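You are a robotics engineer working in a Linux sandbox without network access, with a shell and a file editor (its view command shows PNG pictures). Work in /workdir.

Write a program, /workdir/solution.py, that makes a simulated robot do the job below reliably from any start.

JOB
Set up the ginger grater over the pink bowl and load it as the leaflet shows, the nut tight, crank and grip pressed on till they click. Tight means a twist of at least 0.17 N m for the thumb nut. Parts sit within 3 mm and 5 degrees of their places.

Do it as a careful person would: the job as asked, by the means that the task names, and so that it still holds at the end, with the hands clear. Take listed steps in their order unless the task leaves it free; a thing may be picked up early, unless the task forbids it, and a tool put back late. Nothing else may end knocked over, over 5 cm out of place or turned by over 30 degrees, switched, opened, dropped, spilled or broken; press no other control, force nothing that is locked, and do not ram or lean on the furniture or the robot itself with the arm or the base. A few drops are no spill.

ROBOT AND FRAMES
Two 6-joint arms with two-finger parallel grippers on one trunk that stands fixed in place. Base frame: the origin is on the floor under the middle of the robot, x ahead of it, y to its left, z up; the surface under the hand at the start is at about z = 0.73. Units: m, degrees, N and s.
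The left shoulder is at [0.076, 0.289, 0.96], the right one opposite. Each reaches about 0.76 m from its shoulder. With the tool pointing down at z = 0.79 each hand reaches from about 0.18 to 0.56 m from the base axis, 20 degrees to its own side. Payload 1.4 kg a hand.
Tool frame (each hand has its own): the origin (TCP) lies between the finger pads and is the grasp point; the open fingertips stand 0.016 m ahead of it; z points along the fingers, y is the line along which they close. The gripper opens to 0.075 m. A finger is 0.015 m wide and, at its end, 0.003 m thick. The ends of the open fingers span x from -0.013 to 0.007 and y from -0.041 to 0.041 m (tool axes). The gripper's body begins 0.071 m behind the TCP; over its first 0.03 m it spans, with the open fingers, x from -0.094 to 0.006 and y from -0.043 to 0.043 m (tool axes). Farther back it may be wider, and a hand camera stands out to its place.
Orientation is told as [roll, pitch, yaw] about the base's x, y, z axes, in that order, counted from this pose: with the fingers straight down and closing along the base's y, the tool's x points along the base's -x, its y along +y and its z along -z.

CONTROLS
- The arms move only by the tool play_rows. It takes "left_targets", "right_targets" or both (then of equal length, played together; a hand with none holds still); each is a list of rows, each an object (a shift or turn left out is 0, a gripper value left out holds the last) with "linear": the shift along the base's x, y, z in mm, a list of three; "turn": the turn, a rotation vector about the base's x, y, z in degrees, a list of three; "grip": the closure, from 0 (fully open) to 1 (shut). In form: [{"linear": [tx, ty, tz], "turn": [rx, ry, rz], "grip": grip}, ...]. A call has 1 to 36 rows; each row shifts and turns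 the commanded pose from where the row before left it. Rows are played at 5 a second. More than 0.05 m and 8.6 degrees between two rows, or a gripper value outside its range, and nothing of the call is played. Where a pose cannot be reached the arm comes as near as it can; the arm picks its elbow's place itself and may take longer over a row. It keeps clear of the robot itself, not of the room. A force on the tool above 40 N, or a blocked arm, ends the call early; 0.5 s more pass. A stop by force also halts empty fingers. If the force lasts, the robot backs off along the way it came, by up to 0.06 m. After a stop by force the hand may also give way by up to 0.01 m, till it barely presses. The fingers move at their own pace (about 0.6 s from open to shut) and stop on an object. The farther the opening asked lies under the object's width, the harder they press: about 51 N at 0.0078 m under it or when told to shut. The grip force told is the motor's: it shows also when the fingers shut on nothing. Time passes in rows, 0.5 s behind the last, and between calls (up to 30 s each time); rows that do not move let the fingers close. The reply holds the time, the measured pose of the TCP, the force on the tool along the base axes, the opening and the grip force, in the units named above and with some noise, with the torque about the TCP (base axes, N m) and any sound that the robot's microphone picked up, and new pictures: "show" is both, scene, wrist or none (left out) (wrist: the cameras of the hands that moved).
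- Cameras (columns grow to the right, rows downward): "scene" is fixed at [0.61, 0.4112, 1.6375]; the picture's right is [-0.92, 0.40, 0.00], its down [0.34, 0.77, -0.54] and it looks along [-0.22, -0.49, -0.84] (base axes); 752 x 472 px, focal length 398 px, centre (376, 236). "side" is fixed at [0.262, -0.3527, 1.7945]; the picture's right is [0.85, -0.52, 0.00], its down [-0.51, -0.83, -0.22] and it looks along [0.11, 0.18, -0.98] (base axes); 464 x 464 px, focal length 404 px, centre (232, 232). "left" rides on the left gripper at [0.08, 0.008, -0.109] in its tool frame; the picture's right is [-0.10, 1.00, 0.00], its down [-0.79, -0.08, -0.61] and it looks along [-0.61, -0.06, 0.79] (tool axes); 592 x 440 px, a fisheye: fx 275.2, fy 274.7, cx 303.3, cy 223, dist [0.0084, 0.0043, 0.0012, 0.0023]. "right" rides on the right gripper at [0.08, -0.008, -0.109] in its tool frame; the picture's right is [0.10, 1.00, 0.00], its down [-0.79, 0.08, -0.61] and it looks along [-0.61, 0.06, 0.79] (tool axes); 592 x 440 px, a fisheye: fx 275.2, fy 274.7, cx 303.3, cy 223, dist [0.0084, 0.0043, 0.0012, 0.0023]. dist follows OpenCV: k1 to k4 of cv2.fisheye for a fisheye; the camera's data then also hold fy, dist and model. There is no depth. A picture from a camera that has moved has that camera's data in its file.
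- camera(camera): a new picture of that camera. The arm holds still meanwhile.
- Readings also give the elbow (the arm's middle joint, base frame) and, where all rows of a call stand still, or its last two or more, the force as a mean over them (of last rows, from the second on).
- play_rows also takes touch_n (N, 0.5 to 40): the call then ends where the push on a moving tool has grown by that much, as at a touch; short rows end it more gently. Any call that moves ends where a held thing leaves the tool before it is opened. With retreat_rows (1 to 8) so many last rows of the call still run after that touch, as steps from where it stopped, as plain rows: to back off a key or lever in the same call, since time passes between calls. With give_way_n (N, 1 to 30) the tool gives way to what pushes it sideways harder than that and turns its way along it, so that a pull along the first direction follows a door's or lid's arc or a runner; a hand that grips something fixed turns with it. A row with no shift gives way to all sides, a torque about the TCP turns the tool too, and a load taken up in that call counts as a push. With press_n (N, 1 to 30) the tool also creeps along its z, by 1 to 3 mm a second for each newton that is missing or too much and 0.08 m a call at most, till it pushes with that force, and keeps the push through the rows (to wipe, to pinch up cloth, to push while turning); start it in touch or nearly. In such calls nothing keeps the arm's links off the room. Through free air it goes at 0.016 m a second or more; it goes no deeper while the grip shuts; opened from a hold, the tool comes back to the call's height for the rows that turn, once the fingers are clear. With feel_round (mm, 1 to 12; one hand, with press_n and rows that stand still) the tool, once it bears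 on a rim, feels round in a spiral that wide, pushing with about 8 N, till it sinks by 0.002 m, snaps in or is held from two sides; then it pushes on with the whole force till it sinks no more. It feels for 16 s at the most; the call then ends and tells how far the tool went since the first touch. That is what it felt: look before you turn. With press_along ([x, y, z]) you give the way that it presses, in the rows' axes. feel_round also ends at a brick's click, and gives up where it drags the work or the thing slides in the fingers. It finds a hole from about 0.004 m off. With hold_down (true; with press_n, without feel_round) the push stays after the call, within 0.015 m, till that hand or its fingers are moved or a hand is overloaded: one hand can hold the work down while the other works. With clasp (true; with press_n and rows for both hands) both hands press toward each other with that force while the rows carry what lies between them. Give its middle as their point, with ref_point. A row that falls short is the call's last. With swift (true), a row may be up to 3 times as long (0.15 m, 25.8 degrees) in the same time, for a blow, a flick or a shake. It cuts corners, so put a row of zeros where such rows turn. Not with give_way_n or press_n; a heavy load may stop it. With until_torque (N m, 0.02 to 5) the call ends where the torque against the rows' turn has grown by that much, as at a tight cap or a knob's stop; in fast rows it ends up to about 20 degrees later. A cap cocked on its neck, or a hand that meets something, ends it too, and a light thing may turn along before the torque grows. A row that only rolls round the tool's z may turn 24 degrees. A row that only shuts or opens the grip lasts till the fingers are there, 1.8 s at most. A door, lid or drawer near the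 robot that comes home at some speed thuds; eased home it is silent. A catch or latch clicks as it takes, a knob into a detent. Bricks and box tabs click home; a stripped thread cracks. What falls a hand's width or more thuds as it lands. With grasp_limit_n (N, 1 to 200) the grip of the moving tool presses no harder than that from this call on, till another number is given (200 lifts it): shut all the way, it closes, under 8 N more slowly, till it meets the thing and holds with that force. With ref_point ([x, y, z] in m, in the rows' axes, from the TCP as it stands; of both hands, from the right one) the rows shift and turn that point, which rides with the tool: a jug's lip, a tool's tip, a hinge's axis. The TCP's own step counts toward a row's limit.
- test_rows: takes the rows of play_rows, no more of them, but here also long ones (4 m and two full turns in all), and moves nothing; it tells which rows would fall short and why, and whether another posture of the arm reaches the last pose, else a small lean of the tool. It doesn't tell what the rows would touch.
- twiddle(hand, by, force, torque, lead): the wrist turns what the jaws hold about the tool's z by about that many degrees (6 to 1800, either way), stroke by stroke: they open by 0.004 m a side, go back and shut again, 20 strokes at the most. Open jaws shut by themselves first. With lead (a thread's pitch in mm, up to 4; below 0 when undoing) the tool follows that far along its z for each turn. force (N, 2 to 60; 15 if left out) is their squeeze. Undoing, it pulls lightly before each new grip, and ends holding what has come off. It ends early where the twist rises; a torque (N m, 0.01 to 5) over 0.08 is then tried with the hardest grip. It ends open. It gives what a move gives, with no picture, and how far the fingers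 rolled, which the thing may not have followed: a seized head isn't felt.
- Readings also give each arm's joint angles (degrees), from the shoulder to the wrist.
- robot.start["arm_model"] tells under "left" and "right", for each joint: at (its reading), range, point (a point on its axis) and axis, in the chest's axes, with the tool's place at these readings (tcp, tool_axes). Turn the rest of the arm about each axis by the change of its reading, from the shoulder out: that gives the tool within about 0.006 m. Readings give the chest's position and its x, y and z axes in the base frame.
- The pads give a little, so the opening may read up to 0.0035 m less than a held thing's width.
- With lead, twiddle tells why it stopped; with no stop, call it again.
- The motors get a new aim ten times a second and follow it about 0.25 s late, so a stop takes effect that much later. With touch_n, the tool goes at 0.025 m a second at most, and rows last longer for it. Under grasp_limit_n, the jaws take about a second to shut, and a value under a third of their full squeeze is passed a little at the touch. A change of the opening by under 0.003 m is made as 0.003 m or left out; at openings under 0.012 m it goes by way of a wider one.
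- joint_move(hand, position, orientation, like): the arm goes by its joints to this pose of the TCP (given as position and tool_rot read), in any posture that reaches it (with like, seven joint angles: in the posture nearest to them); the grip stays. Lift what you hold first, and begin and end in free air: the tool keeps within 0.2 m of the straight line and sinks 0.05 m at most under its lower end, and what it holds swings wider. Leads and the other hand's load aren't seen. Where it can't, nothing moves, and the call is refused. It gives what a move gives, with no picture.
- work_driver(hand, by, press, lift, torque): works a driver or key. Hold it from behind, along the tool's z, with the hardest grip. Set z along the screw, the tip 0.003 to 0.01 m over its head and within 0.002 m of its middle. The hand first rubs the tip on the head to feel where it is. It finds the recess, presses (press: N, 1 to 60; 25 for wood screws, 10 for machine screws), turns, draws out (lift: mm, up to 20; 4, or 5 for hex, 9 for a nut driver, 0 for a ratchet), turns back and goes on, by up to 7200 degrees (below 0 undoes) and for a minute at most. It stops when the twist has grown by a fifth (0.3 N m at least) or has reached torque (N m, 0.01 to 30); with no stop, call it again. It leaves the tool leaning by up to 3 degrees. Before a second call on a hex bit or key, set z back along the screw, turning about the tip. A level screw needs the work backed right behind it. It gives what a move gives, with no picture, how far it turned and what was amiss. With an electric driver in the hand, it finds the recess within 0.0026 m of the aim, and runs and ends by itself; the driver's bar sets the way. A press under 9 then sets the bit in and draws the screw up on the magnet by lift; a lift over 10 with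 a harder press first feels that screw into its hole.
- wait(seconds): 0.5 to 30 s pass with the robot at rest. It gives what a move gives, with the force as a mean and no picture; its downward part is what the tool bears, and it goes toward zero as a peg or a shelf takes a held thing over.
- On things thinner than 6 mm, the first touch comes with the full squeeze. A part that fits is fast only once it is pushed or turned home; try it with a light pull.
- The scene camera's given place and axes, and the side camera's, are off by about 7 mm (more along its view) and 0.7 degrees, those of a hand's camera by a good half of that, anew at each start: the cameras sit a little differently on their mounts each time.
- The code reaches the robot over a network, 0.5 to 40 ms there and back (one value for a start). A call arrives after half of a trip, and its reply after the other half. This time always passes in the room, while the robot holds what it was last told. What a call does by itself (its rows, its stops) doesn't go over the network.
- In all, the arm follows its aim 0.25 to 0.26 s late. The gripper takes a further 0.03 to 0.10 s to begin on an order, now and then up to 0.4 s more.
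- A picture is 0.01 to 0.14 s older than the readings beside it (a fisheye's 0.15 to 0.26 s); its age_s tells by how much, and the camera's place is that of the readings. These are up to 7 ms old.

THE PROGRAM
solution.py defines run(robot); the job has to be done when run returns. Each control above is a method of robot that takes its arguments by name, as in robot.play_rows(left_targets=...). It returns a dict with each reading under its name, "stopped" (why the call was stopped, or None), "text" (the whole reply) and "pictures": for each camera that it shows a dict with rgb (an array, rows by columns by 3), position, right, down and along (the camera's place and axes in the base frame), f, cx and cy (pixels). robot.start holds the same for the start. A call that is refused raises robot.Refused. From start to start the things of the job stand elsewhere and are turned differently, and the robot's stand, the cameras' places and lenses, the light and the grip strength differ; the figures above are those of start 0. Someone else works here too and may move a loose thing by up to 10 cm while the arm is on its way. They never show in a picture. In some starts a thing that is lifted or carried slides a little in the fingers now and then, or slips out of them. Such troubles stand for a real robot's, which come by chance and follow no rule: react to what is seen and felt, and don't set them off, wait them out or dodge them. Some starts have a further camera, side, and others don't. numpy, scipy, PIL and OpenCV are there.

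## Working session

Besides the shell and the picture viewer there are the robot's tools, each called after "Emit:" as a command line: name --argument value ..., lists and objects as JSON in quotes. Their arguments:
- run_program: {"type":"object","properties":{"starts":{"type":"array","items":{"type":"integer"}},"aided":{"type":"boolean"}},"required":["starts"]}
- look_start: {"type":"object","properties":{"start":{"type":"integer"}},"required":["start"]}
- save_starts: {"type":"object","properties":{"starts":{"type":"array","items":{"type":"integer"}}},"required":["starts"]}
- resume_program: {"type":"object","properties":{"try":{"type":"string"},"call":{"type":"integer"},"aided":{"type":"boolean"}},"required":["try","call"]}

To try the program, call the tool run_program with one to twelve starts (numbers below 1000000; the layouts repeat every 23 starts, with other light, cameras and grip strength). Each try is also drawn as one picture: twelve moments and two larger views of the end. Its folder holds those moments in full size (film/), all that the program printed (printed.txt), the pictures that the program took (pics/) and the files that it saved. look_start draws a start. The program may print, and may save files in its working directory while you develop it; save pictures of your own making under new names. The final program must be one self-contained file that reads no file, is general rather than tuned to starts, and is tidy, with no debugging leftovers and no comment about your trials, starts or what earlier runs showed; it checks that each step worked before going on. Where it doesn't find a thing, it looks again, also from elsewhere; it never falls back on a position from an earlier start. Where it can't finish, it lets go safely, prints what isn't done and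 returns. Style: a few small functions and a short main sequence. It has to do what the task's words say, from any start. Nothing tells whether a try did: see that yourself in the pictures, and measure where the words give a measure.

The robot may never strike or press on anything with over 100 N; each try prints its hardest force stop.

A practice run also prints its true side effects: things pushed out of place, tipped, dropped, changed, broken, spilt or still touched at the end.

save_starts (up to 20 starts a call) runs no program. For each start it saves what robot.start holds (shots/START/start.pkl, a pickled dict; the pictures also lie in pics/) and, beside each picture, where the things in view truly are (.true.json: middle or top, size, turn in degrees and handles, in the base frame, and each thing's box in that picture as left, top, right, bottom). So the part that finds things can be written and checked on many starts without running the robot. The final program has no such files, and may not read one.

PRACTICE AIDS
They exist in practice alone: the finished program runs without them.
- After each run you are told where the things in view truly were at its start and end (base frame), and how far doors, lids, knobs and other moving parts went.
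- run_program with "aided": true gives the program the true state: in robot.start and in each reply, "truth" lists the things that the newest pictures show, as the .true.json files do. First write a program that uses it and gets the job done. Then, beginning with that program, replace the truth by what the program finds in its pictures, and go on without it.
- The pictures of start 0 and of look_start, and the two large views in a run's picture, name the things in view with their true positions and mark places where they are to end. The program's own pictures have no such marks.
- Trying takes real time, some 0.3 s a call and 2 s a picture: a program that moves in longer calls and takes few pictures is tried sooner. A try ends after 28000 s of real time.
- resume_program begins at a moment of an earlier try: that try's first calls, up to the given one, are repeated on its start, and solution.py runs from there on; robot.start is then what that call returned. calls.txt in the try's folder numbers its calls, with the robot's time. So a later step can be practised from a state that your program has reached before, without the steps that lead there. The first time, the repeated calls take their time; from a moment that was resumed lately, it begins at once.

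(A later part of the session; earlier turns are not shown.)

```bash
cd /workdir && cat src/40_vision.py dev/load.py dev/t1.py
```

```text
# ---------------------------------------------------------------- fitting shapes to pictures

class View:
    """One picture with its lens. The pose of the camera is set by whoever took it."""

    def __init__(self, picture):
        self.rgb = picture["rgb"]
        self.pose = shift(*np.array(picture["position"]) * 1000)
        self.pose[:3, :3] = np.array([picture["right"], picture["down"], picture["along"]]).T
        self.focal = np.array([picture["f"], picture.get("fy", picture["f"])])
        self.centre = np.array([picture["cx"], picture["cy"]]) - 0.5
        self.bend = np.r_[picture["dist"][::-1], 1] if picture.get("model") == "fisheye" else None
        self.size = np.array(self.rgb.shape[1::-1])
        self.blockers = []
        mix = np.array([[0.5, 0.6, 0.4], [1.3, -1.3, 0], [0.7, 0.7, -1.4]], np.float32)
        self.tones = cv2.transform(self.rgb.astype(np.float32), mix)
        self.grain = float(np.median(norm(self.tones - cv2.blur(self.tones, (3, 3)))[:200, 150:450]))

    def project(self, points):
        """Pixels of points that are given in the camera's frame."""
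        if self.bend is None:
            return points[..., :2] / np.maximum(points[..., 2:], 1e-6) * self.focal + self.centre
        off = norm(points[..., :2]) + 1e-9
        angle = np.minimum(np.arctan2(off, points[..., 2]), 1.6)
        return points[..., :2] * (angle * np.polyval(self.bend, angle ** 2) / off)[..., None] * self.focal + self.centre

    def rays(self, pixels):
        flat = (np.asarray(pixels, float) - self.centre) / self.focal
        if self.bend is None:
            return unit(np.concatenate([flat, np.ones_like(flat[..., :1])], -1))
        angle = bent = norm(flat)
        for _ in range(4):
            angle = bent / np.polyval(self.bend, angle ** 2)
        return np.concatenate([unit(flat) * np.sin(angle)[..., None], np.cos(angle)[..., None]], -1)

    def shows(self, pixels, margin=4):
        inside = ((pixels > margin) & (pixels < self.size - 1 - margin)).all(-1)
        return inside if self.bend is None else inside & (norm(pixels - self.centre) < 305 - margin)


def sample(image, pixels):
    pixels = pixels.astype(np.float32)
    return cv2.remap(image, pixels[..., 0], pixels[..., 1], cv2.INTER_LINEAR, borderMode=cv2.BORDER_REPLICATE)


def visible_lines(view, group, pose, blockers=()):
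    """Points, pixels, normals and weights of the lines of a group of (shape, place) at a pose in the camera's frame."""
    eye = inv(pose)[:3, 3]
    found = [(place, *shape.outline(at(inv(place), eye))) for shape, place in group]
    points = np.vstack([at(place, p) for place, p, _, _ in found])
    ways = np.vstack([w @ place[:3, :3].T for place, _, w, _ in found])
    pixels = view.project(at(pose, points))
    tangents = (view.project(at(pose, points + 0.1 * ways)) - pixels) * 10
    weights = np.minimum(norm(tangents) * np.concatenate([f[3] for f in found]) / 4, 1)
    keep = np.flatnonzero(view.shows(pixels) & (weights > 0.08))
    for shape, place in [(s, pose @ p) for s, p in group] + view.blockers + list(blockers):
        keep = keep[~shape.hides(inv(place)[:3, 3], at(inv(place) @ pose, points[keep]))]
    return points[keep], pixels[keep], unit(tangents[keep])[:, ::-1] * (1, -1), weights[keep]


def crowded(pixels, normals):
    """Which line samples have another line so close beside them that the two blur into one."""
    apart = (pixels[None] - pixels[:, None]).astype(np.float32)
    across = abs(apart[..., 0] * normals[:, None, 0] + apart[..., 1] * normals[:, None, 1])
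    along = abs(apart[..., 0] * normals[:, None, 1] - apart[..., 1] * normals[:, None, 0])
    return ((across > 0.7) & (across < 2.6) & (along < 2.5) & (abs(normals @ normals.T) > 0.9)).any(1)


def edges_across(view, pixels, normals, reach):
    """Offsets and strengths of the edges that cross each normal."""
    steps = np.arange(-reach - 2.5, reach + 2.6, 0.5)
    spots = pixels[:, None] + steps[:, None] * normals[:, None]
    aside = (normals[:, ::-1] * (1, -1))[:, None]
    profile = sum(sample(view.tones, spots + s * aside) for s in (-1.5, -0.5, 0.5, 1.5)) / 4
    slope = norm(cv2.filter2D(profile, -1, np.array([[-0.12, -0.35, -0.35, 0, 0.35, 0.35, 0.12]], np.float32)))[:, 3:-3]
    before, peak, after = slope[:, :-2], slope[:, 1:-1], slope[:, 2:]
    offsets = steps[4:-4] + 0.25 * np.clip((after - before) / np.maximum(2 * peak - before - after, 1e-6), -1, 1)
    return offsets, np.where((peak >= before) & (peak > after), np.maximum(peak - 0.5 * view.grain - 1, 0), 0)


def slide(view, pixels, normals, weights, reach):
    """The shift in the picture that lays most of the lines on edges of their own direction, and how well."""
    stride = 1 + len(pixels) // 250
    pixels, normals, weights = pixels[::stride], normals[::stride], weights[::stride]
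    if not hasattr(view, "edge_ways"):
        smooth = cv2.GaussianBlur(view.tones, (0, 0), 1.2)
        dx, dy = cv2.Sobel(smooth, -1, 1, 0) / 8, cv2.Sobel(smooth, -1, 0, 1) / 8
        power = (dx * dx + dy * dy).sum(-1)
        soft = np.sqrt(power) * (np.sqrt(power) + 3 + 0.3 * view.grain) + 1e-6
        view.edge_ways = cv2.GaussianBlur(np.dstack([(dx * dx - dy * dy).sum(-1), 2 * (dx * dy).sum(-1)]) / soft[..., None], (0, 0), 1)
    steps = np.arange(-reach, reach + 0.1, 2.0)
    moves = np.array(list(itertools.product(steps, steps)))
    doubled = np.c_[normals[:, 0] ** 2 - normals[:, 1] ** 2, 2 * normals[:, 0] * normals[:, 1]] * weights[:, None]
    scores = sample(view.edge_ways, moves[:, None] + pixels).reshape(len(moves), -1) @ doubled.ravel() / weights.sum()
    best = np.argmax(scores * (1 - 0.1 * (norm(moves) / reach) ** 2))
    return moves[best], scores[best]


class Fit:
    """A pose in the camera's frame, what the picture tells of it (in the body's axes), and the share of lines found."""

    def __init__(self, pose, information=np.zeros((6, 6)), score=0.0, support=0.0):
        self.pose, self.information, self.score, self.support = pose, information, score, support


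def fit(view, group, guess, spread, search=0, blockers=(), reaches=(5, 3, 2)):
    """Lays the group's lines on the picture's edges. The spread tells how far off the guess may be, in its own axes."""
    pose, result = guess, Fit(guess)
    prior = np.diag(1 / np.square(spread)) if np.ndim(spread) == 1 else np.linalg.inv(spread)
    for reach in ((search,) if search else ()) + tuple(reaches):
        points, pixels, normals, weights = visible_lines(view, group, pose, blockers)
        if weights.sum() < 5:
            return Fit(guess)
        if search:
            old, new = view.rays([pixels.mean(0), pixels.mean(0) + slide(view, pixels, normals, weights, search)[0]])
            pose, search = shift(*(new - old) * norm(at(pose, points.mean(0)))) @ pose, 0
            continue
        weights = weights * np.where(crowded(pixels, normals), 0.2, 1)
        offsets, strengths = edges_across(view, pixels, normals, reach)
        slopes = np.stack([((view.project(at(pose @ from_step(d), points)) - pixels) * normals).sum(1) * 100
                           for d in np.eye(6) / 100], 1)
        drift, step, rows = to_step(inv(guess) @ pose), np.zeros(6), np.arange(len(points))
        for width in np.geomspace(reach * 0.7, max(reach * 0.2, 0.5), 6):
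            misses = offsets - (slopes @ step)[:, None]
            best = np.argmax(np.sqrt(strengths) / (1 + (misses / (2 * width)) ** 2), 1)
            clear = strengths[rows, best] / (strengths[rows, best] + view.grain + 3)
            agree = 1 / (1 + (misses[rows, best] / width) ** 2) ** 2
            weighted = slopes.T * weights * clear * agree / width ** 2 / 2
            step = np.linalg.solve(weighted @ slopes + prior, weighted @ offsets[rows, best] - prior @ drift)
        pose = pose @ from_step(step)
        found = weights @ (np.minimum(2 * clear, 1) * (abs(misses[rows, best]) < 0.9))
        result = Fit(pose, weighted @ slopes, found / weights.sum(), found)
    return result


import glob,pickle,sys,time,os,json
_src=''.join(open(f).read() for f in sorted(glob.glob('/workdir/src/[0-8]*.py')))
open('/tmp/_lib.py','w').write(_src)
exec(compile(_src,'/tmp/_lib.py','exec'))
np.set_printoptions(precision=2,suppress=True,linewidth=170)
def sheet(ims,w,f='/workdir/v/a.png'):
    ims=list(ims)
    while len(ims)%w: ims.append(np.zeros_like(ims[0]))
    cv2.imwrite(f,np.vstack([np.hstack(ims[i:i+w]) for i in range(0,len(ims),w)]))
def overlay(view,items,n=500,pad=8,gamma=.7,roi=None,blockers=(),text=''):
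    px=[visible_lines(view,g,p,blockers)[1] for g,p in items]
    a=np.vstack(px) if roi is None else roi
    if len(a)==0: a=np.array([[0,0],[591,439.]])
    c=(a.min(0)+a.max(0))/2; s=(a.max(0)-a.min(0)).max()+2*pad; k=n/s
    M=np.array([[-k,0,n/2+k*c[0]],[0,-k,n/2+k*c[1]]])
    im=cv2.warpAffine(view.rgb,M,(n,n),flags=cv2.INTER_CUBIC).astype(np.float32)
    im=np.ascontiguousarray((np.clip(im/max(np.percentile(im,99.5),1),0,1)**gamma*255).astype(np.uint8)[...,::-1])
    for q,col in zip(px,[(0,255,0),(255,255,0),(255,0,0),(0,255,255)]*5):
        for u in q@M[:,:2].T+M[:,2]: cv2.circle(im,(int(u[0]*16),int(u[1]*16)),14,col,-1,cv2.LINE_AA,4)
    cv2.putText(im,text,(3,14),0,.45,(255,60,0),1,cv2.LINE_AA)
    return im
def pics(run): return pickle.load(open(glob.glob(f'/workdir/runs/{run}/pics.pkl')[0],'rb'))
def tru(p,name):
    t=[t for t in p['truth'] if name in t['name']]
    return t[-1] if t else None
from load import *
def base(h=12,f=1.5,rx=-36,rr=31,rt=1.8,rz=12,px=60,py=28,sx=60,sy=-48,pr=4,sr=3,ph=24,sh=31,z0=0):
    return Shape([box((-100,100),(-70,70),(z0,h),f),lathe([(h,pr),(ph-1,pr),(ph,pr-1)],shift(px,py),(0,2)),lathe([(h,sr),(sh-.5,sr),(sh,sr-.5)],shift(sx,sy),(0,2))],marks=[ring(shift(rx,0,rz),rr,rt)])
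if __name__=='__main__':
    P=pics('008*'); S=base(); ims=[]
    for p in P[0:44:8]:
        t0=time.time();v=View(p); t=tru(p,'base'); g=inv(v.pose)@on_table(t['centre'][0]*1000,t['centre'][1]*1000,t['yaw'])
        f=fit(v,[(S,EYE)],g,[30]*3+[8]*3,search=30,reaches=(10,6,3,2))
        print(f.score,to_step(g@inv(f.pose)),time.time()-t0)
        ims.append(overlay(v,[([(S,EYE)],f.pose)]))
    sheet(ims,3)
```

```bash
cd /workdir && cat dev/lib0.py dev/vw.py dev/layouts.py; ls runs
```

```text
import numpy as np, pickle, time
from scipy.spatial.transform import Rotation as Rot
np.set_printoptions(precision=4,suppress=True,linewidth=170)
R0=np.diag([-1.,1,-1])
N=np.array([[0,0,1.],[0,1,0],[-1,0,0]])
SH={'left':np.array([.06,.3,.96]),'right':np.array([.06,-.3,.96])}
def rot(ax,a): return Rot.from_euler(ax,a,degrees=True).as_matrix()
def rpy(r,p,y): return rot('xyz',[r,p,y])@R0
def ik(h,p,R):
    W=np.array(p)-R@[.044,0,.1663]-SH[h]
    a1=np.degrees(np.arctan2(W[1],W[0]))
    pit,a5,a6=Rot.from_matrix(rot('z',-a1)@R@N.T).as_euler('YZX',degrees=True)
    r=np.hypot(W[0],W[1])-.02-.074*np.cos(np.radians(pit)); z=W[2]+.074*np.sin(np.radians(pit))
    L1,L2=.264,np.hypot(.245,.06)
    c=(r*r+z*z-L1*L1-L2*L2)/(2*L1*L2)
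    if abs(c)>1: return None
    e=np.arccos(c); a2=np.degrees(np.arctan2(r,z)-np.arctan2(L2*np.sin(e),L1+L2*np.cos(e)))
    a3=np.degrees(e)+13.76
    return np.array([a1,a2,a3,pit-a2-a3+90,a5,a6])
def ok(h,p,R):
    q=ik(h,p,R)
    return q is not None and -80<q[1]<112 and 28<q[2]<168 and abs(q[3])<84 and abs(q[4])<80 and abs(q[5])<113
def azi(h,p): return np.degrees(np.arctan2(p[1]-SH[h][1],p[0]-SH[h][0]))
def tool(h,p,tilt,roll,side=0):
    return rot('z',azi(h,p))@rot('y',-tilt)@rot('x',side)@rot('z',roll)@R0
class B:
    def __init__(s,robot):
        s.r=robot; s.last=robot.start; s.pics=[]; s.truth={}
        s.note(robot.start)
    def note(s,r):
        for t in r.get('truth') or []: s.truth[t['name']]=t
    def pose(s,h):
        return np.array(s.last[h+'_position']), rpy(*s.last[h+'_tool_rot'])
    def pic(s,h,tag=''):
        r=s.r.camera(camera=h); p=r['pictures'][h]; s.note(r)
        p.update(tag=tag,cam=h,truth=r.get('truth'),read={k:v for k,v in s.last.items() if k not in('pictures','truth','arm_model')}); s.pics.append(p); return p
    def save(s): pickle.dump(s.pics,open('pics.pkl','wb'))
    def rows(s,h,rows,**kw):
        s.last=s.r.play_rows(**{h+'_targets':rows},**kw); return s.last
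    def go(s,h,p,R,grip=None,step=0.03,astep=7,still=0,**kw):
        p0,Rc=s.pose(h)
        d=np.array(p)-p0; w=Rot.from_matrix(R@Rc.T).as_rotvec(degrees=True)
        n=int(max(1,np.ceil(np.linalg.norm(d)/step),np.ceil(np.linalg.norm(w)/astep)))
        rows=[dict(linear=list(d/n*1000),turn=list(w/n)) for i in range(n)]+[{} for i in range(still)]
        if grip is not None: rows[0]['grip']=grip
        for i in range(0,len(rows),36):
            s.rows(h,rows[i:i+36],**kw)
            if s.last['stopped']: break
        p1,R1=s.pose(h)
        print('go',h,np.round(p,4),'err',np.round((p1-p)*1000,1),np.round(Rot.from_matrix(R1@R.T).as_rotvec(degrees=True),1),s.last['stopped'],s.last[h+'_contact_force'],s.last[h+'_width'],s.last['t'])
        return s.last
    def goj(s,h,p,R,grip=None,still=0):
        q0=ik(h,*s.pose(h)); q1=ik(h,p,R)
        n=int(max(1,np.ceil(np.abs(q1-q0).max()/4.5)))
        P=[fk(h,q0+(q1-q0)*i/n) for i in range(n+1)]
        rows=[dict(linear=list((b[0]-a[0])*1000),turn=list(Rot.from_matrix(b[1]@a[1].T).as_rotvec(degrees=True))) for a,b in zip(P,P[1:])]
        out=[]
        for r in rows:
            k=int(np.ceil(max(np.linalg.norm(r['linear'])/45,np.linalg.norm(r['turn'])/8.4,.01)))
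            out+=[dict(linear=[x/k for x in r['linear']],turn=[x/k for x in r['turn']]) for _ in range(k)]
        rows=out+[{} for i in range(still)]
        if grip is not None: rows[0]['grip']=grip
        for i in range(0,len(rows),36):
            s.rows(h,rows[i:i+36])
            if s.last['stopped']: break
        p1,R1=s.pose(h)
        print('goj',h,np.round(p,4),'err',np.round((p1-p)*1000,1),np.round(Rot.from_matrix(R1@R.T).as_rotvec(degrees=True),1),s.last['stopped'],s.last[h+'_contact_force'],s.last[h+'_width'],s.last['t'])
        if np.linalg.norm(p1-p)>.015: print(s.last['text'])
def fk(h,q):
    a1,a2,a3,a4,a5,a6=q; Z=rot('z',a1)
    W=np.array([.02,0,0])+rot('y',a2)@[0,0,.264]+rot('y',a2+a3-90)@[.245,0,.06]+rot('y',a2+a3-90+a4)@[.074,0,0]
    R=Z@rot('YZX',[a2+a3-90+a4,a5,a6])@N
    return SH[h]+Z@W+R@[.044,0,.1663],R
def spheres(p,R,w):
    S=[[-.003-.02*t,s*(w/2+.002+.02*t),.012-.072*t,.008+.018*t] for t in (0,.25,.5,.75,1) for s in(1,-1)]+[[-.044,0,-.1,.06],[-.044,0,-.17,.06],[.08,0,-.115,.028],[.03,0,-.14,.02]]
    S=np.array(S); S[:,:3]=S[:,:3]@R.T+p; return S
def gap(A,B): return (np.linalg.norm(A[:,None,:3]-B[None,:,:3],axis=2)-A[:,None,3]-B[None,:,3]).min()
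K=np.array([80,80,80,10,10,10.])
def jac(h,q):
    p,R=fk(h,q); J=np.zeros((6,6))
    for j in range(6):
        d=np.zeros(6); d[j]=.01; p1,R1=fk(h,q+d)
        J[:3,j]=(p1-p)/np.radians(.01); J[3:,j]=Rot.from_matrix(R1@R.T).as_rotvec()/np.radians(.01)
    return J
def loaded(h,p,R,F,at=(0,0,.012)):
    q=ik(h,p,R); w=np.r_[F,np.cross(R@at,F)]
    return fk(h,q+np.degrees(jac(h,q).T@w/K))
class C(B):
    def __init__(s,robot):
        B.__init__(s,robot); s.cmd={h:s.pose(h) for h in SH}
    def rows(s,h,rows,**kw):
        p,R=s.cmd[h]
        for r in rows:
            p=p+np.array(r.get('linear',[0,0,0]))/1000; R=Rot.from_rotvec(r.get('turn',[0,0,0]),degrees=True).as_matrix()@R
        s.cmd[h]=(p,R); r=B.rows(s,h,rows,**kw)
        if r['stopped']: s.cmd[h]=s.pose(h)
        return r
    def path(s,h,poses,step=.01,astep=4,still=2,**kw):
        rows=[]; a=s.cmd[h]
        for b in poses:
            d=b[0]-a[0]; w=Rot.from_matrix(b[1]@a[1].T).as_rotvec(degrees=True); a=b
            n=int(max(1,np.ceil(np.linalg.norm(d)/step),np.ceil(np.linalg.norm(w)/astep)))
            rows+=[dict(linear=list(d/n*1000),turn=list(w/n))]*n
        rows+=[{}]*still
        for i in range(0,len(rows),36):
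            if s.rows(h,rows[i:i+36],**kw)['stopped']: break
def rep(b,h,tag):
    r=b.last; p,R=b.pose(h); q=ik(h,p,R); qc=ik(h,*b.cmd[h])
    w=-np.linalg.solve(jac(h,q).T,K*np.radians(qc-q))
    print(tag,r[h+'_position'],r[h+'_tool_rot'],'F',r.get(h+'_mean force',r[h+'_contact_force']),r[h+'_torque'],'model',w.round(2),r[h+'_width'],r['stopped'],[l for l in r['text'].split('\n') if not l.startswith(('left','right','chest','t:','stopped'))])
import cv2,numpy as np,pickle
def proj(p,X):
    R=np.array([p['right'],p['down'],p['along']]); c=(np.atleast_2d(X)-p['position'])@R.T
    return projc(p,c)
def projc(p,c):
    if p.get('model')=='fisheye':
        r=np.hypot(c[:,0],c[:,1])+1e-12; th=np.arctan2(r,c[:,2]); k=p['dist']; t2=th*th
        d=th*(1+t2*(k[0]+t2*(k[1]+t2*(k[2]+t2*k[3]))))/r
        return np.c_[p['f']*c[:,0]*d+p['cx'],p['fy']*c[:,1]*d+p['cy']]
    return np.c_[p['f']*c[:,0]/c[:,2]+p['cx'],p['f']*c[:,1]/c[:,2]+p['cy']]
def persp(p,X,size,n=400,gamma=.6,up=(0,0,1)):
    """virtual pinhole view at X, size metres wide"""
    R=np.array([p['right'],p['down'],p['along']]); d=np.array(X)-p['position']; D=np.linalg.norm(d); z=d/D
    u=np.array(up,float)+0.3*R[1]; x=np.cross(z,u); x/=np.linalg.norm(x); y=np.cross(z,x)
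    g=(np.arange(n)-n/2+.5)/n*size; G=d+g[None,:,None]*x+g[:,None,None]*y
    uv=projc(p,G.reshape(-1,3)@R.T).reshape(n,n,2).astype(np.float32)
    im=cv2.remap(p['rgb'],uv[...,0],uv[...,1],cv2.INTER_CUBIC).astype(np.float32)
    im=np.clip(im/np.percentile(im,99.5),0,1)**gamma*255
    return np.ascontiguousarray(im.astype(np.uint8)[...,::-1])
def sheet(ims,w,f='/workdir/v/a.png'):
    ims=list(ims)
    while len(ims)%w: ims.append(np.zeros_like(ims[0]))
    cv2.imwrite(f,np.vstack([np.hstack(ims[i:i+w]) for i in range(0,len(ims),w)]))
import json,glob,cv2,numpy as np,pickle
def truth(i):
    d={}
    for f in sorted(glob.glob(f'/workdir/shots/{i}/pics/*.true.json')):
        for t in json.load(open(f))['things']:
            d[(t['name'],tuple(t['centre']))]=t
    return list(d.values())
if __name__=='__main__':
    ims=[]
    for i in range(24):
        S=230; im=np.full((200,330,3),255,np.uint8)
        f=lambda x,y:(int(160-y*S),int(215-x*S))
        T=truth(i)
        for t in T:
            c=t['centre']; s=t['size']; a=np.radians(t['yaw'])
            if t['name']=='grating drum': s=[.117,.057]
            pts=[f(c[0]+np.cos(a)*u*s[0]/2-np.sin(a)*v*s[1]/2,c[1]+np.sin(a)*u*s[0]/2+np.cos(a)*v*s[1]/2) for u,v in((1,1),(1,-1),(-1,-1),(-1,1))]
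            cv2.polylines(im,[np.array(pts)],True,(0,0,200))
            if 'base' in t['name'] or 'hous' in t['name']: cv2.line(im,pts[0],pts[1],(255,0,0),2)
            cv2.putText(im,t['name'].split()[-1][:3],f(c[0],c[1]+.03),0,0.33,(0,0,0))
        for y in(.3,-.3): cv2.circle(im,f(.06,y),int(.55*S),(0,200,0))
        cv2.putText(im,str(i),(2,14),0,.5,(0,0,0)); im[0]=0; im[:,0]=0
        ims.append(im)
        s=pickle.load(open(f'/workdir/shots/{i}/start.pkl','rb'))
        print(i,len(T),s['left_position'],s['right_position'],s['chest position'][2],[(t['name'],t['centre'],t['yaw']) for t in T if t['name'].split()[-1] not in 'bowl column housing drum hopper chunk pusher nut crank grip cradle'.split()],{(t['name'][-5:],t['tilt']) for t in T if t['tilt']})
    cv2.imwrite('/workdir/v/a.png',np.vstack([np.hstack(ims[i:i+4]) for i in range(0,24,4)]))
003_start4
004_start14
005_start6
006_start14
007_start29
008_start14
009_start1
010_start0
010_start12
010_start15
010_start3
010_start8
010_start9
```

View /workdir/start0/pics/000_scene.png

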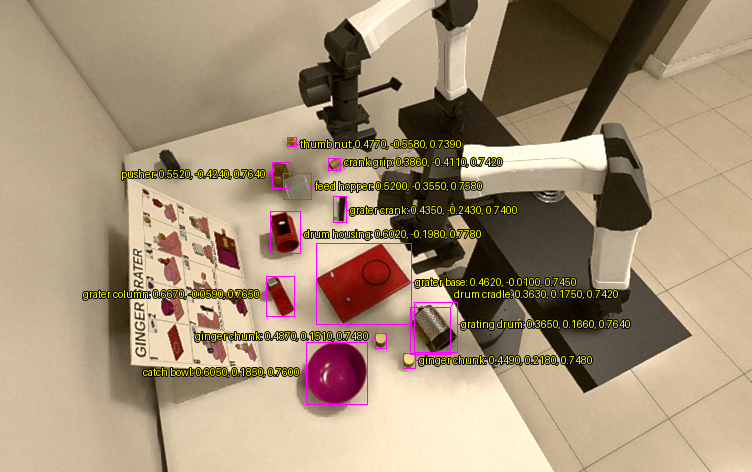

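```bash
cd /workdir && ls runs/003_start4 runs/003_start4/pics runs/006_start14 runs/009_start1 | head -80; cat solution.py | tail -40; cd dev && python -c "
from load import *
for r in ['003*','004*','005*','006*','007*','009*']:
    try:
        P=pics(r); print(r,[(i,p['tag'],p['cam'][0]) for i,p in enumerate(P)])
    except Exception as e: print(r,e)
"
```

```text
runs/003_start4:
calls.txt
film
film.png
leaf.pkl
pics
printed.txt
solution.py

runs/003_start4/pics:
000_left.json
000_left.png
000_right.json
000_right.png
000_scene.json
000_scene.png
000_side.json
000_side.png
003_right.json
003_right.png
005_right.json
005_right.png
008_right.json
008_right.png
010_right.json
010_right.png
012_right.json
012_right.png
014_right.json
014_right.png
016_right.json
016_right.png
018_right.json
018_right.png
020_right.json
020_right.png
023_right.json
023_right.png
025_right.json
025_right.png
027_right.json
027_right.png
030_right.json
030_right.png
032_right.json
032_right.png
034_right.json
034_right.png
036_right.json
036_right.png

runs/006_start14:
calls.txt
film
film.png
pics
pics.pkl
printed.txt
solution.py

runs/009_start1:
calls.txt
film
film.png
pics
pics.pkl
printed.txt
solution.py
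    return J
def loaded(h,p,R,F,at=(0,0,.012)):
    q=ik(h,p,R); w=np.r_[F,np.cross(R@at,F)]
    return fk(h,q+np.degrees(jac(h,q).T@w/K))
class C(B):
    def __init__(s,robot):
        B.__init__(s,robot); s.cmd={h:s.pose(h) for h in SH}
    def rows(s,h,rows,**kw):
        p,R=s.cmd[h]
        for r in rows:
            p=p+np.array(r.get('linear',[0,0,0]))/1000; R=Rot.from_rotvec(r.get('turn',[0,0,0]),degrees=True).as_matrix()@R
        s.cmd[h]=(p,R); r=B.rows(s,h,rows,**kw)
        if r['stopped']: s.cmd[h]=s.pose(h)
        return r
    def path(s,h,poses,step=.01,astep=4,still=2,**kw):
        rows=[]; a=s.cmd[h]
        for b in poses:
            d=b[0]-a[0]; w=Rot.from_matrix(b[1]@a[1].T).as_rotvec(degrees=True); a=b
            n=int(max(1,np.ceil(np.linalg.norm(d)/step),np.ceil(np.linalg.norm(w)/astep)))
            rows+=[dict(linear=list(d/n*1000),turn=list(w/n))]*n
        rows+=[{}]*still
        for i in range(0,len(rows),36):
            if s.rows(h,rows[i:i+36],**kw)['stopped']: break
def rep(b,h,tag):
    r=b.last; p,R=b.pose(h); q=ik(h,p,R); qc=ik(h,*b.cmd[h])
    w=-np.linalg.solve(jac(h,q).T,K*np.radians(qc-q))
    print(tag,r[h+'_position'],r[h+'_tool_rot'],'F',r.get(h+'_mean force',r[h+'_contact_force']),r[h+'_torque'],'model',w.round(2),r[h+'_width'],r['stopped'],[l for l in r['text'].split('\n') if not l.startswith(('left','right','chest','t:','stopped'))])
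def run(robot):
    b=C(robot)
    V={'A':(45,.33,1.02,18),'B':(0,.33,1.02,18),'C':(-35,.30,1.02,12),'D':(10,.25,1.0,0)}
    for k in robot.start['pictures']:
        p=dict(robot.start['pictures'][k]); p.update(tag='start',cam=k,truth=robot.start['truth'],read={k:v for k,v in robot.start.items() if k not in('pictures','truth','arm_model')}); b.pics.append(p)
    for i,pair in enumerate(('DD','AC','BB','CA')):
        for h,k in zip(('left','right'),pair) if pair!='AC' else (('right','C'),('left','A')):
            az,r,z,tilt=V[k]; az*=1 if h=='right' else -1
            p=SH[h]+rot('z',az)@[r,0,z-.96]
            b.goj(h,p,tool(h,p,tilt,0),grip=[0,1,.5,1][i],still=1)
        for h,k in zip(('left','right'),pair): b.pic(h,k)
        if pair in('AC','CA'): b.pic('scene',pair)
    b.save()
003* list index out of range
004* [(0, 'base', 'r'), (1, 'grater base', 'r'), (2, 'grater base', 'r'), (3, 'grater base', 'r'), (4, 'grater base', 'r'), (5, 'grater column', 'r'), (6, 'grater column', 'r'), (7, 'grater column', 'r'), (8, 'grater column', 'r'), (9, 'drum housing', 'r'), (10, 'drum housing', 'r'), (11, 'drum housing', 'r'), (12, 'drum housing', 'r'), (13, 'thumb nut', 'r'), (14, 'thumb nut', 'r'), (15, 'thumb nut', 'r'), (16, 'thumb nut', 'r'), (17, 'grater crank', 'r'), (18, 'grater crank', 'r'), (19, 'grater crank', 'r'), (20, 'grater crank', 'r'), (21, 'crank grip', 'r'), (22, 'crank grip', 'r'), (23, 'crank grip', 'r'), (24, 'crank grip', 'r'), (25, 'feed hopper', 'r'), (26, 'feed hopper', 'r'), (27, 'feed hopper', 'r'), (28, 'feed hopper', 'r'), (29, 'pusher', 'r'), (30, 'pusher', 'r'), (31, 'pusher', 'r'), (32, 'pusher', 'r')]
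005* [(0, 'drum housing pre', 'r'), (1, 'drum housing at', 'r'), (2, 'drum housing held', 'r'), (3, 'grater column pre', 'r'), (4, 'grater column at', 'r'), (5, 'grater column held', 'r'), (6, 'thumb nut pre', 'r'), (7, 'thumb nut at', 'r'), (8, 'thumb nut held', 'r'), (9, 'thumb nut', 'l'), (10, 'thumb nut', 'l'), (11, 'thumb nut', 'l'), (12, 'thumb nut', 'l'), (13, 'thumb nut', 'l'), (14, 'grater crank pre', 'r'), (15, 'grater crank at', 'r'), (16, 'grater crank held', 'r'), (17, 'grater crank', 'l'), (18, 'grater crank', 'l'), (19, 'grater crank', 'l'), (20, 'grater crank', 'l'), (21, 'grater crank', 'l'), (22, 'crank grip pre', 'r'), (23, 'crank grip at', 'r'), (24, 'crank grip held', 'r'), (25, 'crank grip', 'l'), (26, 'crank grip', 'l'), (27, 'crank grip', 'l'), (28, 'crank grip', 'l'), (29, 'crank grip', 'l'), (30, 'feed hopper pre', 'r'), (31, 'feed hopper at', 'r'), (32, 'feed hopper held', 'r'), (33, 'feed hopper', 'l'), (34, 'feed hopper', 'l'), (35, 'feed hopper', 'l'), (36, 'feed hopper', 'l'), (37, 'feed hopper', 'l'), (38, 'grating drum pre', 'l'), (39, 'grating drum at', 'l'), (40, 'grating drum held', 'l')]
006* [(0, 'drum housing pre', 'r'), (1, 'drum housing at', 'r'), (2, 'drum housing held', 'r')]
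007* [(0, 'drum housing pre', 'r'), (1, 'drum housing at', 'r'), (2, 'drum housing held', 'r'), (3, 'drum housing', 'l'), (4, 'drum housing', 'l'), (5, 'drum housing', 'l'), (6, 'drum housing', 'l'), (7, 'drum housing', 'l'), (8, 'grater column pre', 'r'), (9, 'grater column at', 'r'), (10, 'grater column held', 'r'), (11, 'grater column', 'l'), (12, 'grater column', 'l'), (13, 'grater column', 'l'), (14, 'grater column', 'l'), (15, 'grater column', 'l'), (16, 'grating drum pre', 'l'), (17, 'grating drum at', 'l'), (18, 'grating drum held', 'l'), (19, 'grating drum', 'r'), (20, 'grating drum', 'r'), (21, 'grating drum', 'r'), (22, 'grating drum', 'r'), (23, 'grating drum', 'r'), (24, 'drum cradle', 'l'), (25, 'drum cradle', 'l'), (26, 'drum cradle', 'l'), (27, 'catch bowl', 'l'), (28, 'catch bowl', 'l'), (29, 'catch bowl', 'l'), (30, 'ginger chunk', 'l'), (31, 'ginger chunk', 'l'), (32, 'ginger chunk', 'l'), (33, 'grater base', 'l'), (34, 'grater base', 'l'), (35, 'grater base', 'l')]
009* [(0, 'push', 'r'), (1, 'push', 'r'), (2, 'push', 'r'), (3, 'push', 'r'), (4, 'push', 'r')]
```

```bash
cd /workdir/dev && python -c "
from load import *
L=pickle.load(open('../runs/003_start4/leaf.pkl','rb'))
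print(type(L),len(L))
for p in L:
    print(type(p), [k for k in p] if isinstance(p,dict) else None, p['position'] if isinstance(p,dict) else '')
" | head -30; ls ../v
```

```text
<class 'list'> 16
<class 'dict'> ['position', 'right', 'down', 'along', 'f', 'cx', 'cy', 'fy', 'dist', 'model', 'age_s', 'rgb'] [ 0.48 -0.1   1.02]
<class 'dict'> ['position', 'right', 'down', 'along', 'f', 'cx', 'cy', 'fy', 'dist', 'model', 'age_s', 'rgb'] [ 0.49 -0.1   1.02]
<class 'dict'> ['position', 'right', 'down', 'along', 'f', 'cx', 'cy', 'fy', 'dist', 'model', 'age_s', 'rgb'] [ 0.49 -0.1   1.02]
<class 'dict'> ['position', 'right', 'down', 'along', 'f', 'cx', 'cy', 'fy', 'dist', 'model', 'age_s', 'rgb'] [ 0.49 -0.1   1.02]
<class 'dict'> ['position', 'right', 'down', 'along', 'f', 'cx', 'cy', 'fy', 'dist', 'model', 'age_s', 'rgb'] [ 0.49 -0.1   1.02]
<class 'dict'> ['position', 'right', 'down', 'along', 'f', 'cx', 'cy', 'fy', 'dist', 'model', 'age_s', 'rgb'] [ 0.49 -0.1   1.02]
<class 'dict'> ['position', 'right', 'down', 'along', 'f', 'cx', 'cy', 'fy', 'dist', 'model', 'age_s', 'rgb'] [ 0.49 -0.1   1.02]
<class 'dict'> ['position', 'right', 'down', 'along', 'f', 'cx', 'cy', 'fy', 'dist', 'model', 'age_s', 'rgb'] [ 0.49 -0.1   1.01]
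<class 'dict'> ['position', 'right', 'down', 'along', 'f', 'cx', 'cy', 'fy', 'dist', 'model', 'age_s', 'rgb'] [ 0.49 -0.1   1.01]
<class 'dict'> ['position', 'right', 'down', 'along', 'f', 'cx', 'cy', 'fy', 'dist', 'model', 'age_s', 'rgb'] [ 0.51 -0.11  0.99]
<class 'dict'> ['position', 'right', 'down', 'along', 'f', 'cx', 'cy', 'fy', 'dist', 'model', 'age_s', 'rgb'] [ 0.56 -0.23  0.95]
<class 'dict'> ['position', 'right', 'down', 'along', 'f', 'cx', 'cy', 'fy', 'dist', 'model', 'age_s', 'rgb'] [ 0.52 -0.23  0.86]
<class 'dict'> ['position', 'right', 'down', 'along', 'f', 'cx', 'cy', 'fy', 'dist', 'model', 'age_s', 'rgb'] [ 0.51 -0.15  0.87]
<class 'dict'> ['position', 'right', 'down', 'along', 'f', 'cx', 'cy', 'fy', 'dist', 'model', 'age_s', 'rgb'] [ 0.51 -0.07  0.87]
<class 'dict'> ['position', 'right', 'down', 'along', 'f', 'cx', 'cy', 'fy', 'dist', 'model', 'age_s', 'rgb'] [ 0.51 -0.04  0.87]
<class 'dict'> ['position', 'right', 'down', 'along', 'f', 'cx', 'cy', 'fy', 'dist', 'model', 'age_s', 'rgb'] [ 0.51 -0.03  0.87]
a.png
b.png
```

```bash
cd /workdir/dev && python -c "
from load import *
L=pickle.load(open('../runs/003_start4/leaf.pkl','rb'))
sheet([cv2.resize(np.ascontiguousarray(L[i]['rgb'][::-1,::-1,::-1]),None,fx=1.3,fy=1.3,interpolation=cv2.INTER_CUBIC) for i in (0,10,11,12)],2)
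"
```

```text
(no output)
```

View /workdir/v/a.png

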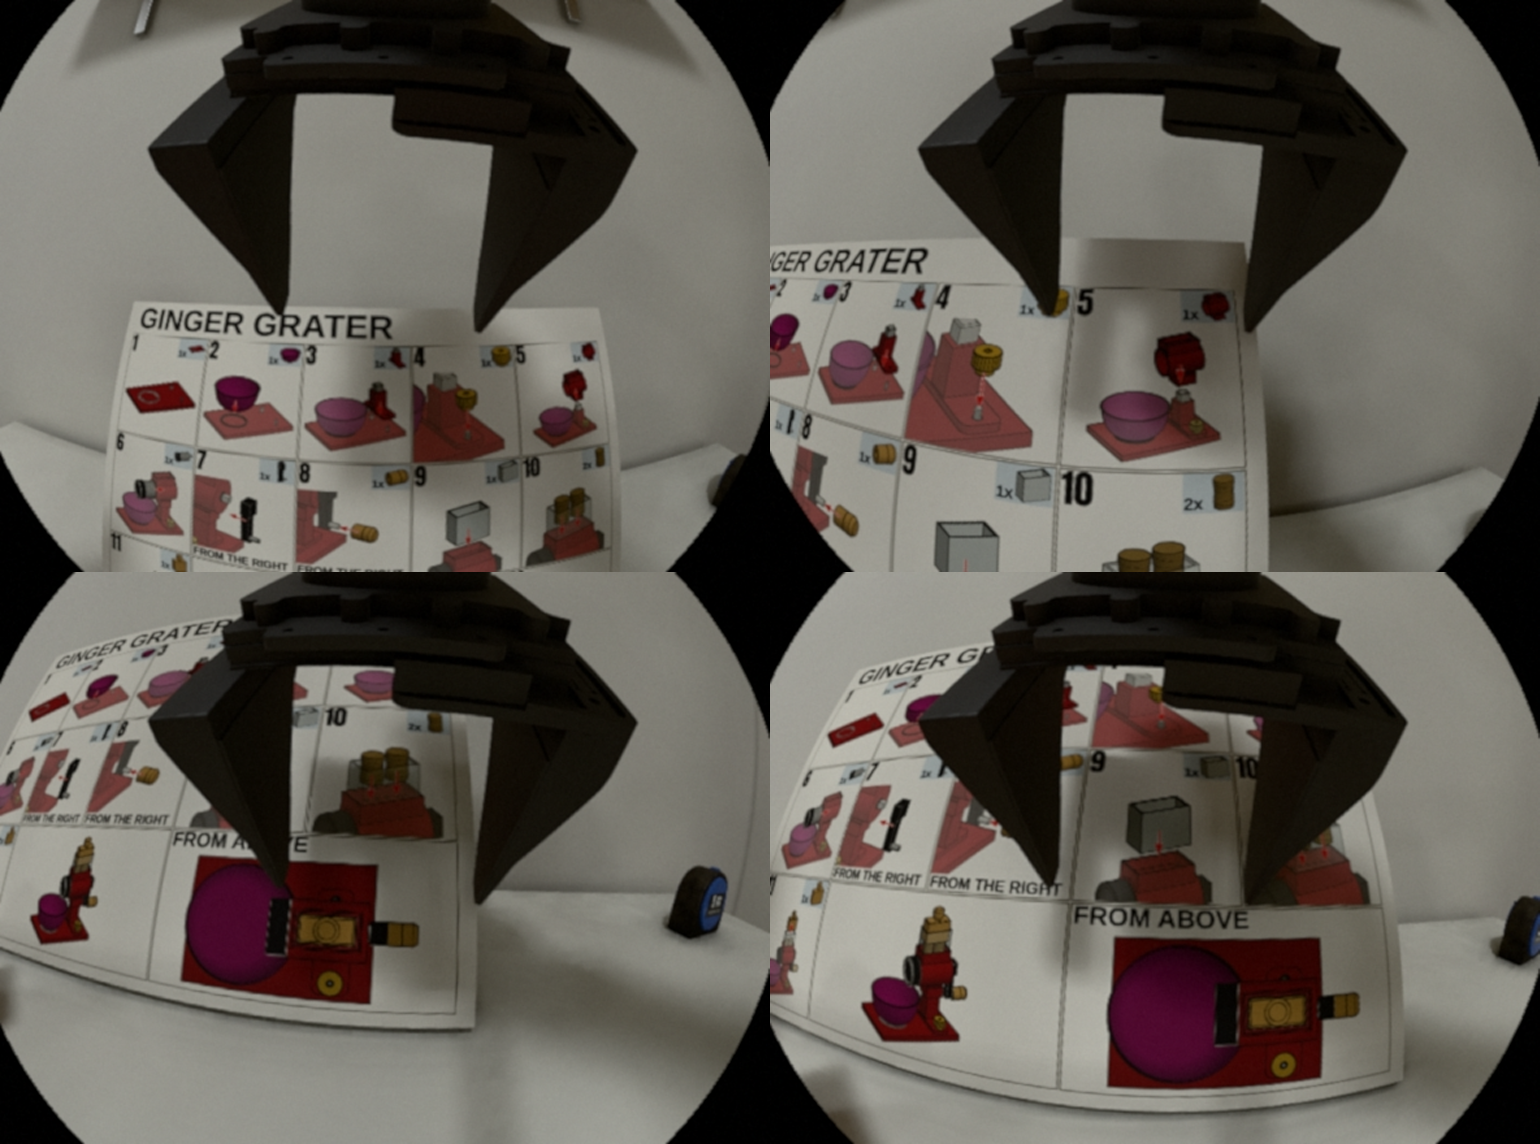

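```bash
cd /workdir/dev && cat > dims.py <<'EOF'
from load import *
import inspect
def defaults(fn): return {k:float(v.default) for k,v in inspect.signature(fn).parameters.items()}
def bundle(fn,P,views,poses,free=None,reaches=(5,4,3,3,2,2,2),sig=3.,verbose=True,blockers=None):
    P=dict(P); free=list(P) if free is None else free; n=len(free); P0=np.array([P[k] for k in free]); poses=list(poses)
    for reach in reaches:
        S=fn(**P); D=[]
        for k in free:
            for e in (1e-3,-1e-3,1e-5,-1e-5):
                Sk=fn(**{**P,k:P[k]+e})
                if len(Sk.lines)==len(S.lines): D.append((Sk,e)); break
            else: D.append((S,1)); print('no derivative',k)
        data=[]
        for i,(v,pose) in enumerate(zip(views,poses)):
            pts,px,nr,w=visible_lines(v,[(S,EYE)],pose,blockers[i] if blockers else ())
            eye=inv(pose)[:3,3]; allp=S.outline(eye)[0]
            idx=np.argmin(((pts[:,None]-allp[None])**2).sum(-1),1)
            w=w*np.where(crowded(px,nr),.2,1)
            off,st=edges_across(v,px,nr,reach)
            J=[((v.project(at(pose@from_step(d),pts))-px)*nr).sum(1)*100 for d in np.eye(6)/100]
            for Sk,e in D:
                q=Sk.outline(eye)[0]
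                J.append(((v.project(at(pose,q[idx]))-px)*nr).sum(1)/e if len(q)==len(allp) else 0*w)
            data.append((np.array(J).T,off,st,w,v.grain))
        x=np.zeros(n+6*len(views)); cur=np.array([P[k] for k in free])
        for width in np.geomspace(reach*.7,max(reach*.2,.5),6):
            H=np.diag(np.r_[[1/sig**2]*n,np.tile([1/400]*3+[1/100]*3,len(views))]); g=np.zeros(len(x)); g[:n]=(P0-cur)/sig**2; sc=[]
            for i,(J,off,st,w,gr) in enumerate(data):
                ii=np.r_[n+6*i:n+6*i+6,0:n]; rows=np.arange(len(w))
                m=off-(J@x[ii])[:,None]; b=np.argmax(np.sqrt(st)/(1+(m/(2*width))**2),1)
                cl=st[rows,b]/(st[rows,b]+gr+3); W=J.T*w*cl/(1+(m[rows,b]/width)**2)**2/width**2/2
                H[np.ix_(ii,ii)]+=W@J; g[ii]+=W@off[rows,b]; sc.append(w@(np.minimum(2*cl,1)*(abs(m[rows,b])<.9))/w.sum())
            x=np.linalg.solve(H,g)
        for k,d in zip(free,x): P[k]+=d
        poses=[p@from_step(x[n+6*i:n+6*i+6]) for i,p in enumerate(poses)]
    sd=np.sqrt(np.diag(np.linalg.inv(H)))
    if verbose:
        print(', '.join(f'{k}={P[k]:.2f}' for k in free)); print('sd',sd[:n]); print('scores',np.array(sc))
    return P,poses
def tpose(t): return on_table(t['centre'][0]*1000,t['centre'][1]*1000,t['yaw'])
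def crop(v,X,size,n=500,gamma=.6):
    """virtual pinhole view at point X (camera frame), size mm wide"""
    z=unit(X); x=unit(np.cross((0,-1,0),z)); y=np.cross(z,x); g=(np.arange(n)-n/2+.5)/n*size
    uv=v.project(X+g[None,:,None]*x+g[:,None,None]*y).astype(np.float32)
    im=cv2.remap(v.rgb,uv[...,0],uv[...,1],cv2.INTER_CUBIC).astype(np.float32)
    return np.ascontiguousarray((np.clip(im/np.percentile(im,99.5),0,1)**gamma*255).astype(np.uint8)[...,::-1])
EOF
python -c "
from dims import *
P=pics('007*'); ims=[]
for p in P[33:36]:
    v=View(p); T=inv(v.pose)@tpose(tru(p,'base'))
    ims+=[crop(v,at(T,(0,0,10)),260),crop(v,at(T,(62,-50,20)),60),crop(v,at(T,(62,30,20)),60)]
sheet(ims,3)
"
```

```text
(no output)
```

View /workdir/v/a.png

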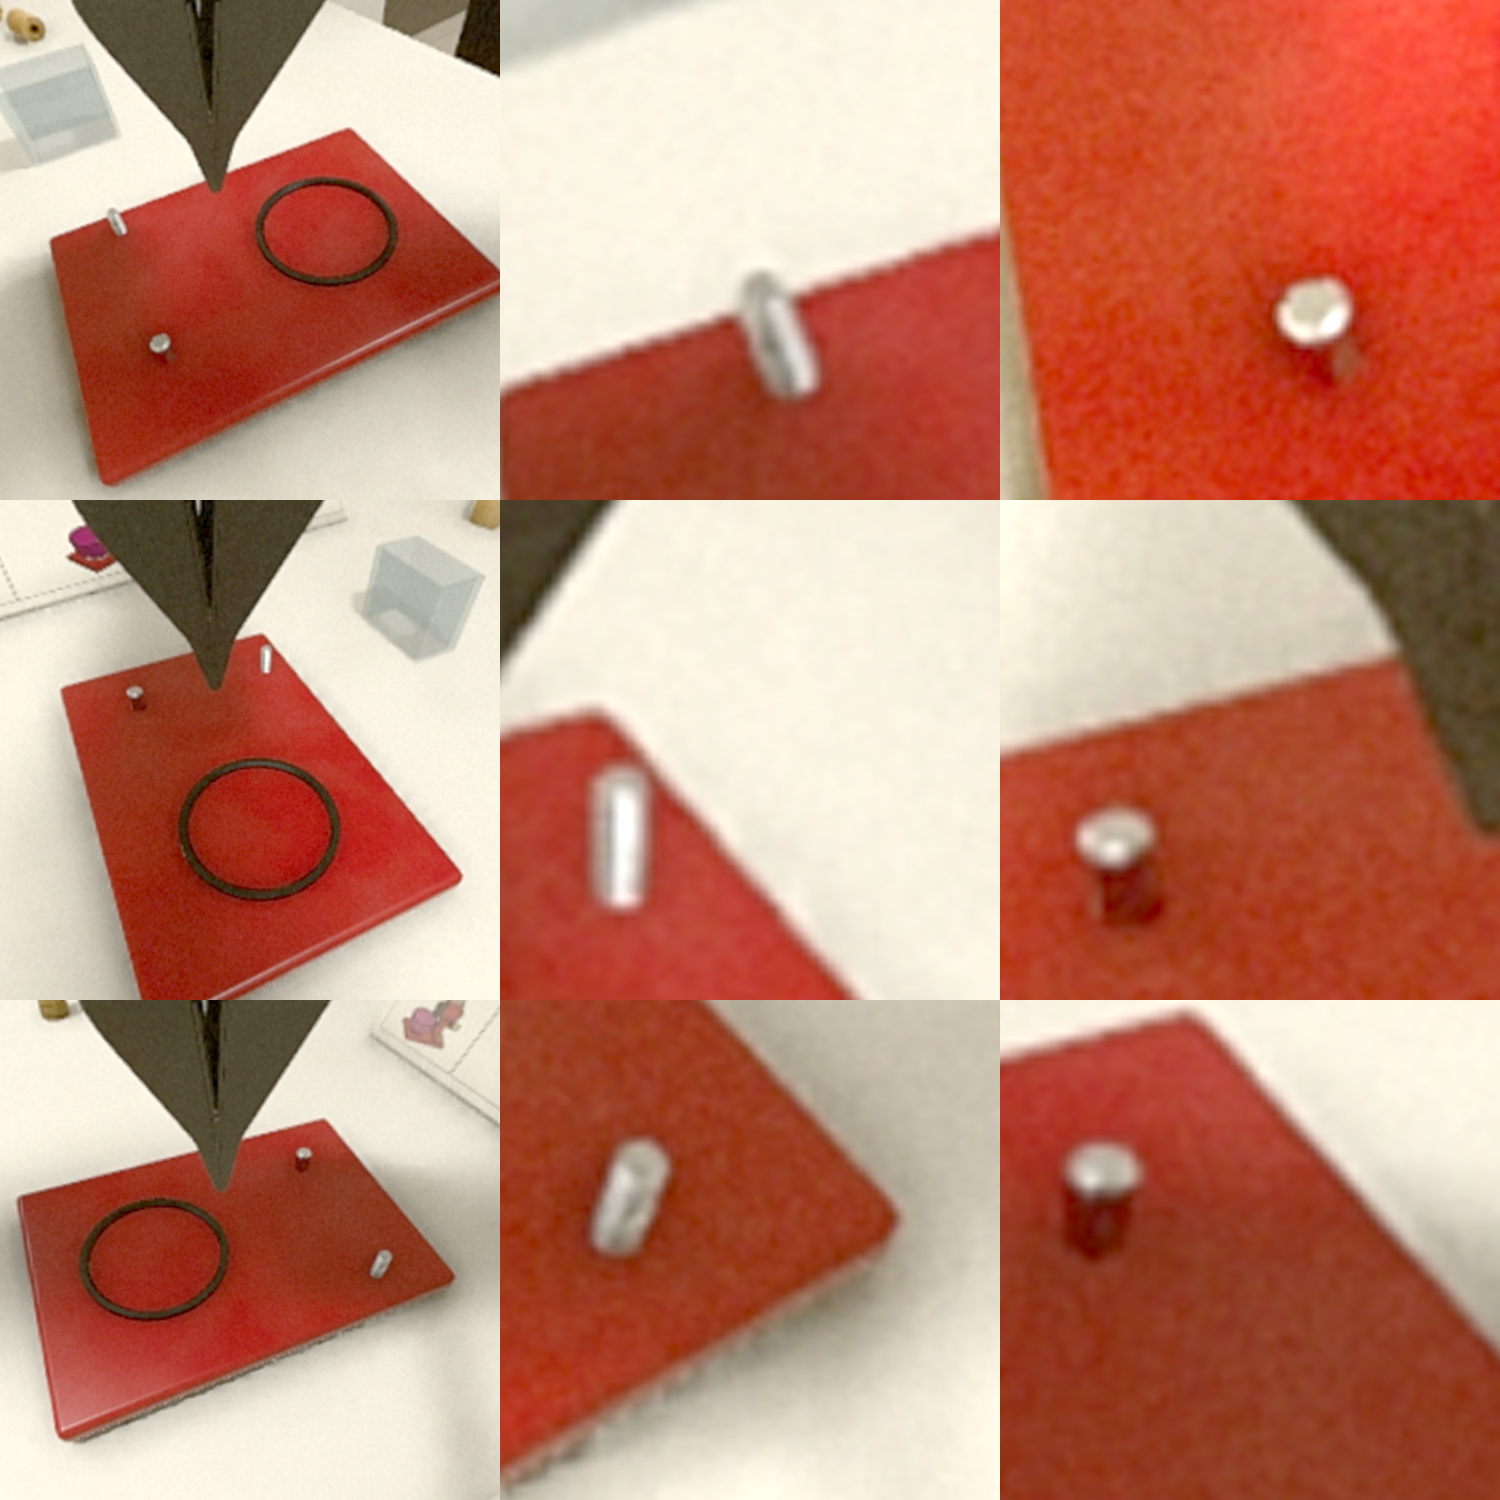

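```bash
cd /workdir/dev && cat > d_base.py <<'EOF'
from dims import *
def base(h=12,f=2.5,rx=-38,rr=33,rt=2,rz=13,px=62,py=30,sx=62,sy=-50,pr=4,sr=3,ph=22,sh=31,z0=2,w=70):
    return Shape([box((-100,100),(-w,w),(z0,h),f),lathe([(h,pr),(ph-1.5,pr),(ph,pr-1.5)],shift(px,py),(1,)),lathe([(h,sr),(sh,sr)],shift(sx,sy))],marks=[ring(shift(rx,0,rz),rr,rt)])
if __name__=='__main__':
    P=pics('008*')[0:44:2]+pics('007*')[33:36]+pics('004*')[1:5]; S=base(); V=[];Q=[]
    for p in P:
        v=View(p); g=inv(v.pose)@tpose(tru(p,'base'))
        f=fit(v,[(S,EYE)],g,[30]*3+[8]*3,search=30,reaches=(10,6,3,2)); V.append(v); Q.append(f.pose)
    D=defaults(base)
    D,Q=bundle(base,D,V,Q,[k for k in D if k!='sh'])
    S=base(**D)
    sheet([overlay(V[i],[([(S,EYE)],Q[i])],n=700) for i in (3,14,22,24)],2)
EOF
time python d_base.py
```

```text
h=15.23, f=5.62, rx=-38.00, rr=33.00, rt=2.00, rz=13.00, px=60.10, py=30.09, sx=59.99, sy=-52.28, pr=3.90, sr=2.78, ph=27.62, z0=3.98, w=69.88
sd [0.38 0.35 3.   3.   3.   3.   0.12 0.11 0.12 0.09 0.07 0.07 0.34 0.53 0.03]
scores [0.95 0.95 0.98 0.93 0.99 0.97 0.99 0.98 0.96 0.96 0.98 0.98 0.94 0.96 0.98 0.97 0.95 0.99 0.98 0.97 0.95 0.96 0.97 0.95 0.95 0.96 0.96 0.7  0.86]
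real	0m8.770s
user	0m10.748s
sys	0m0.276s
```

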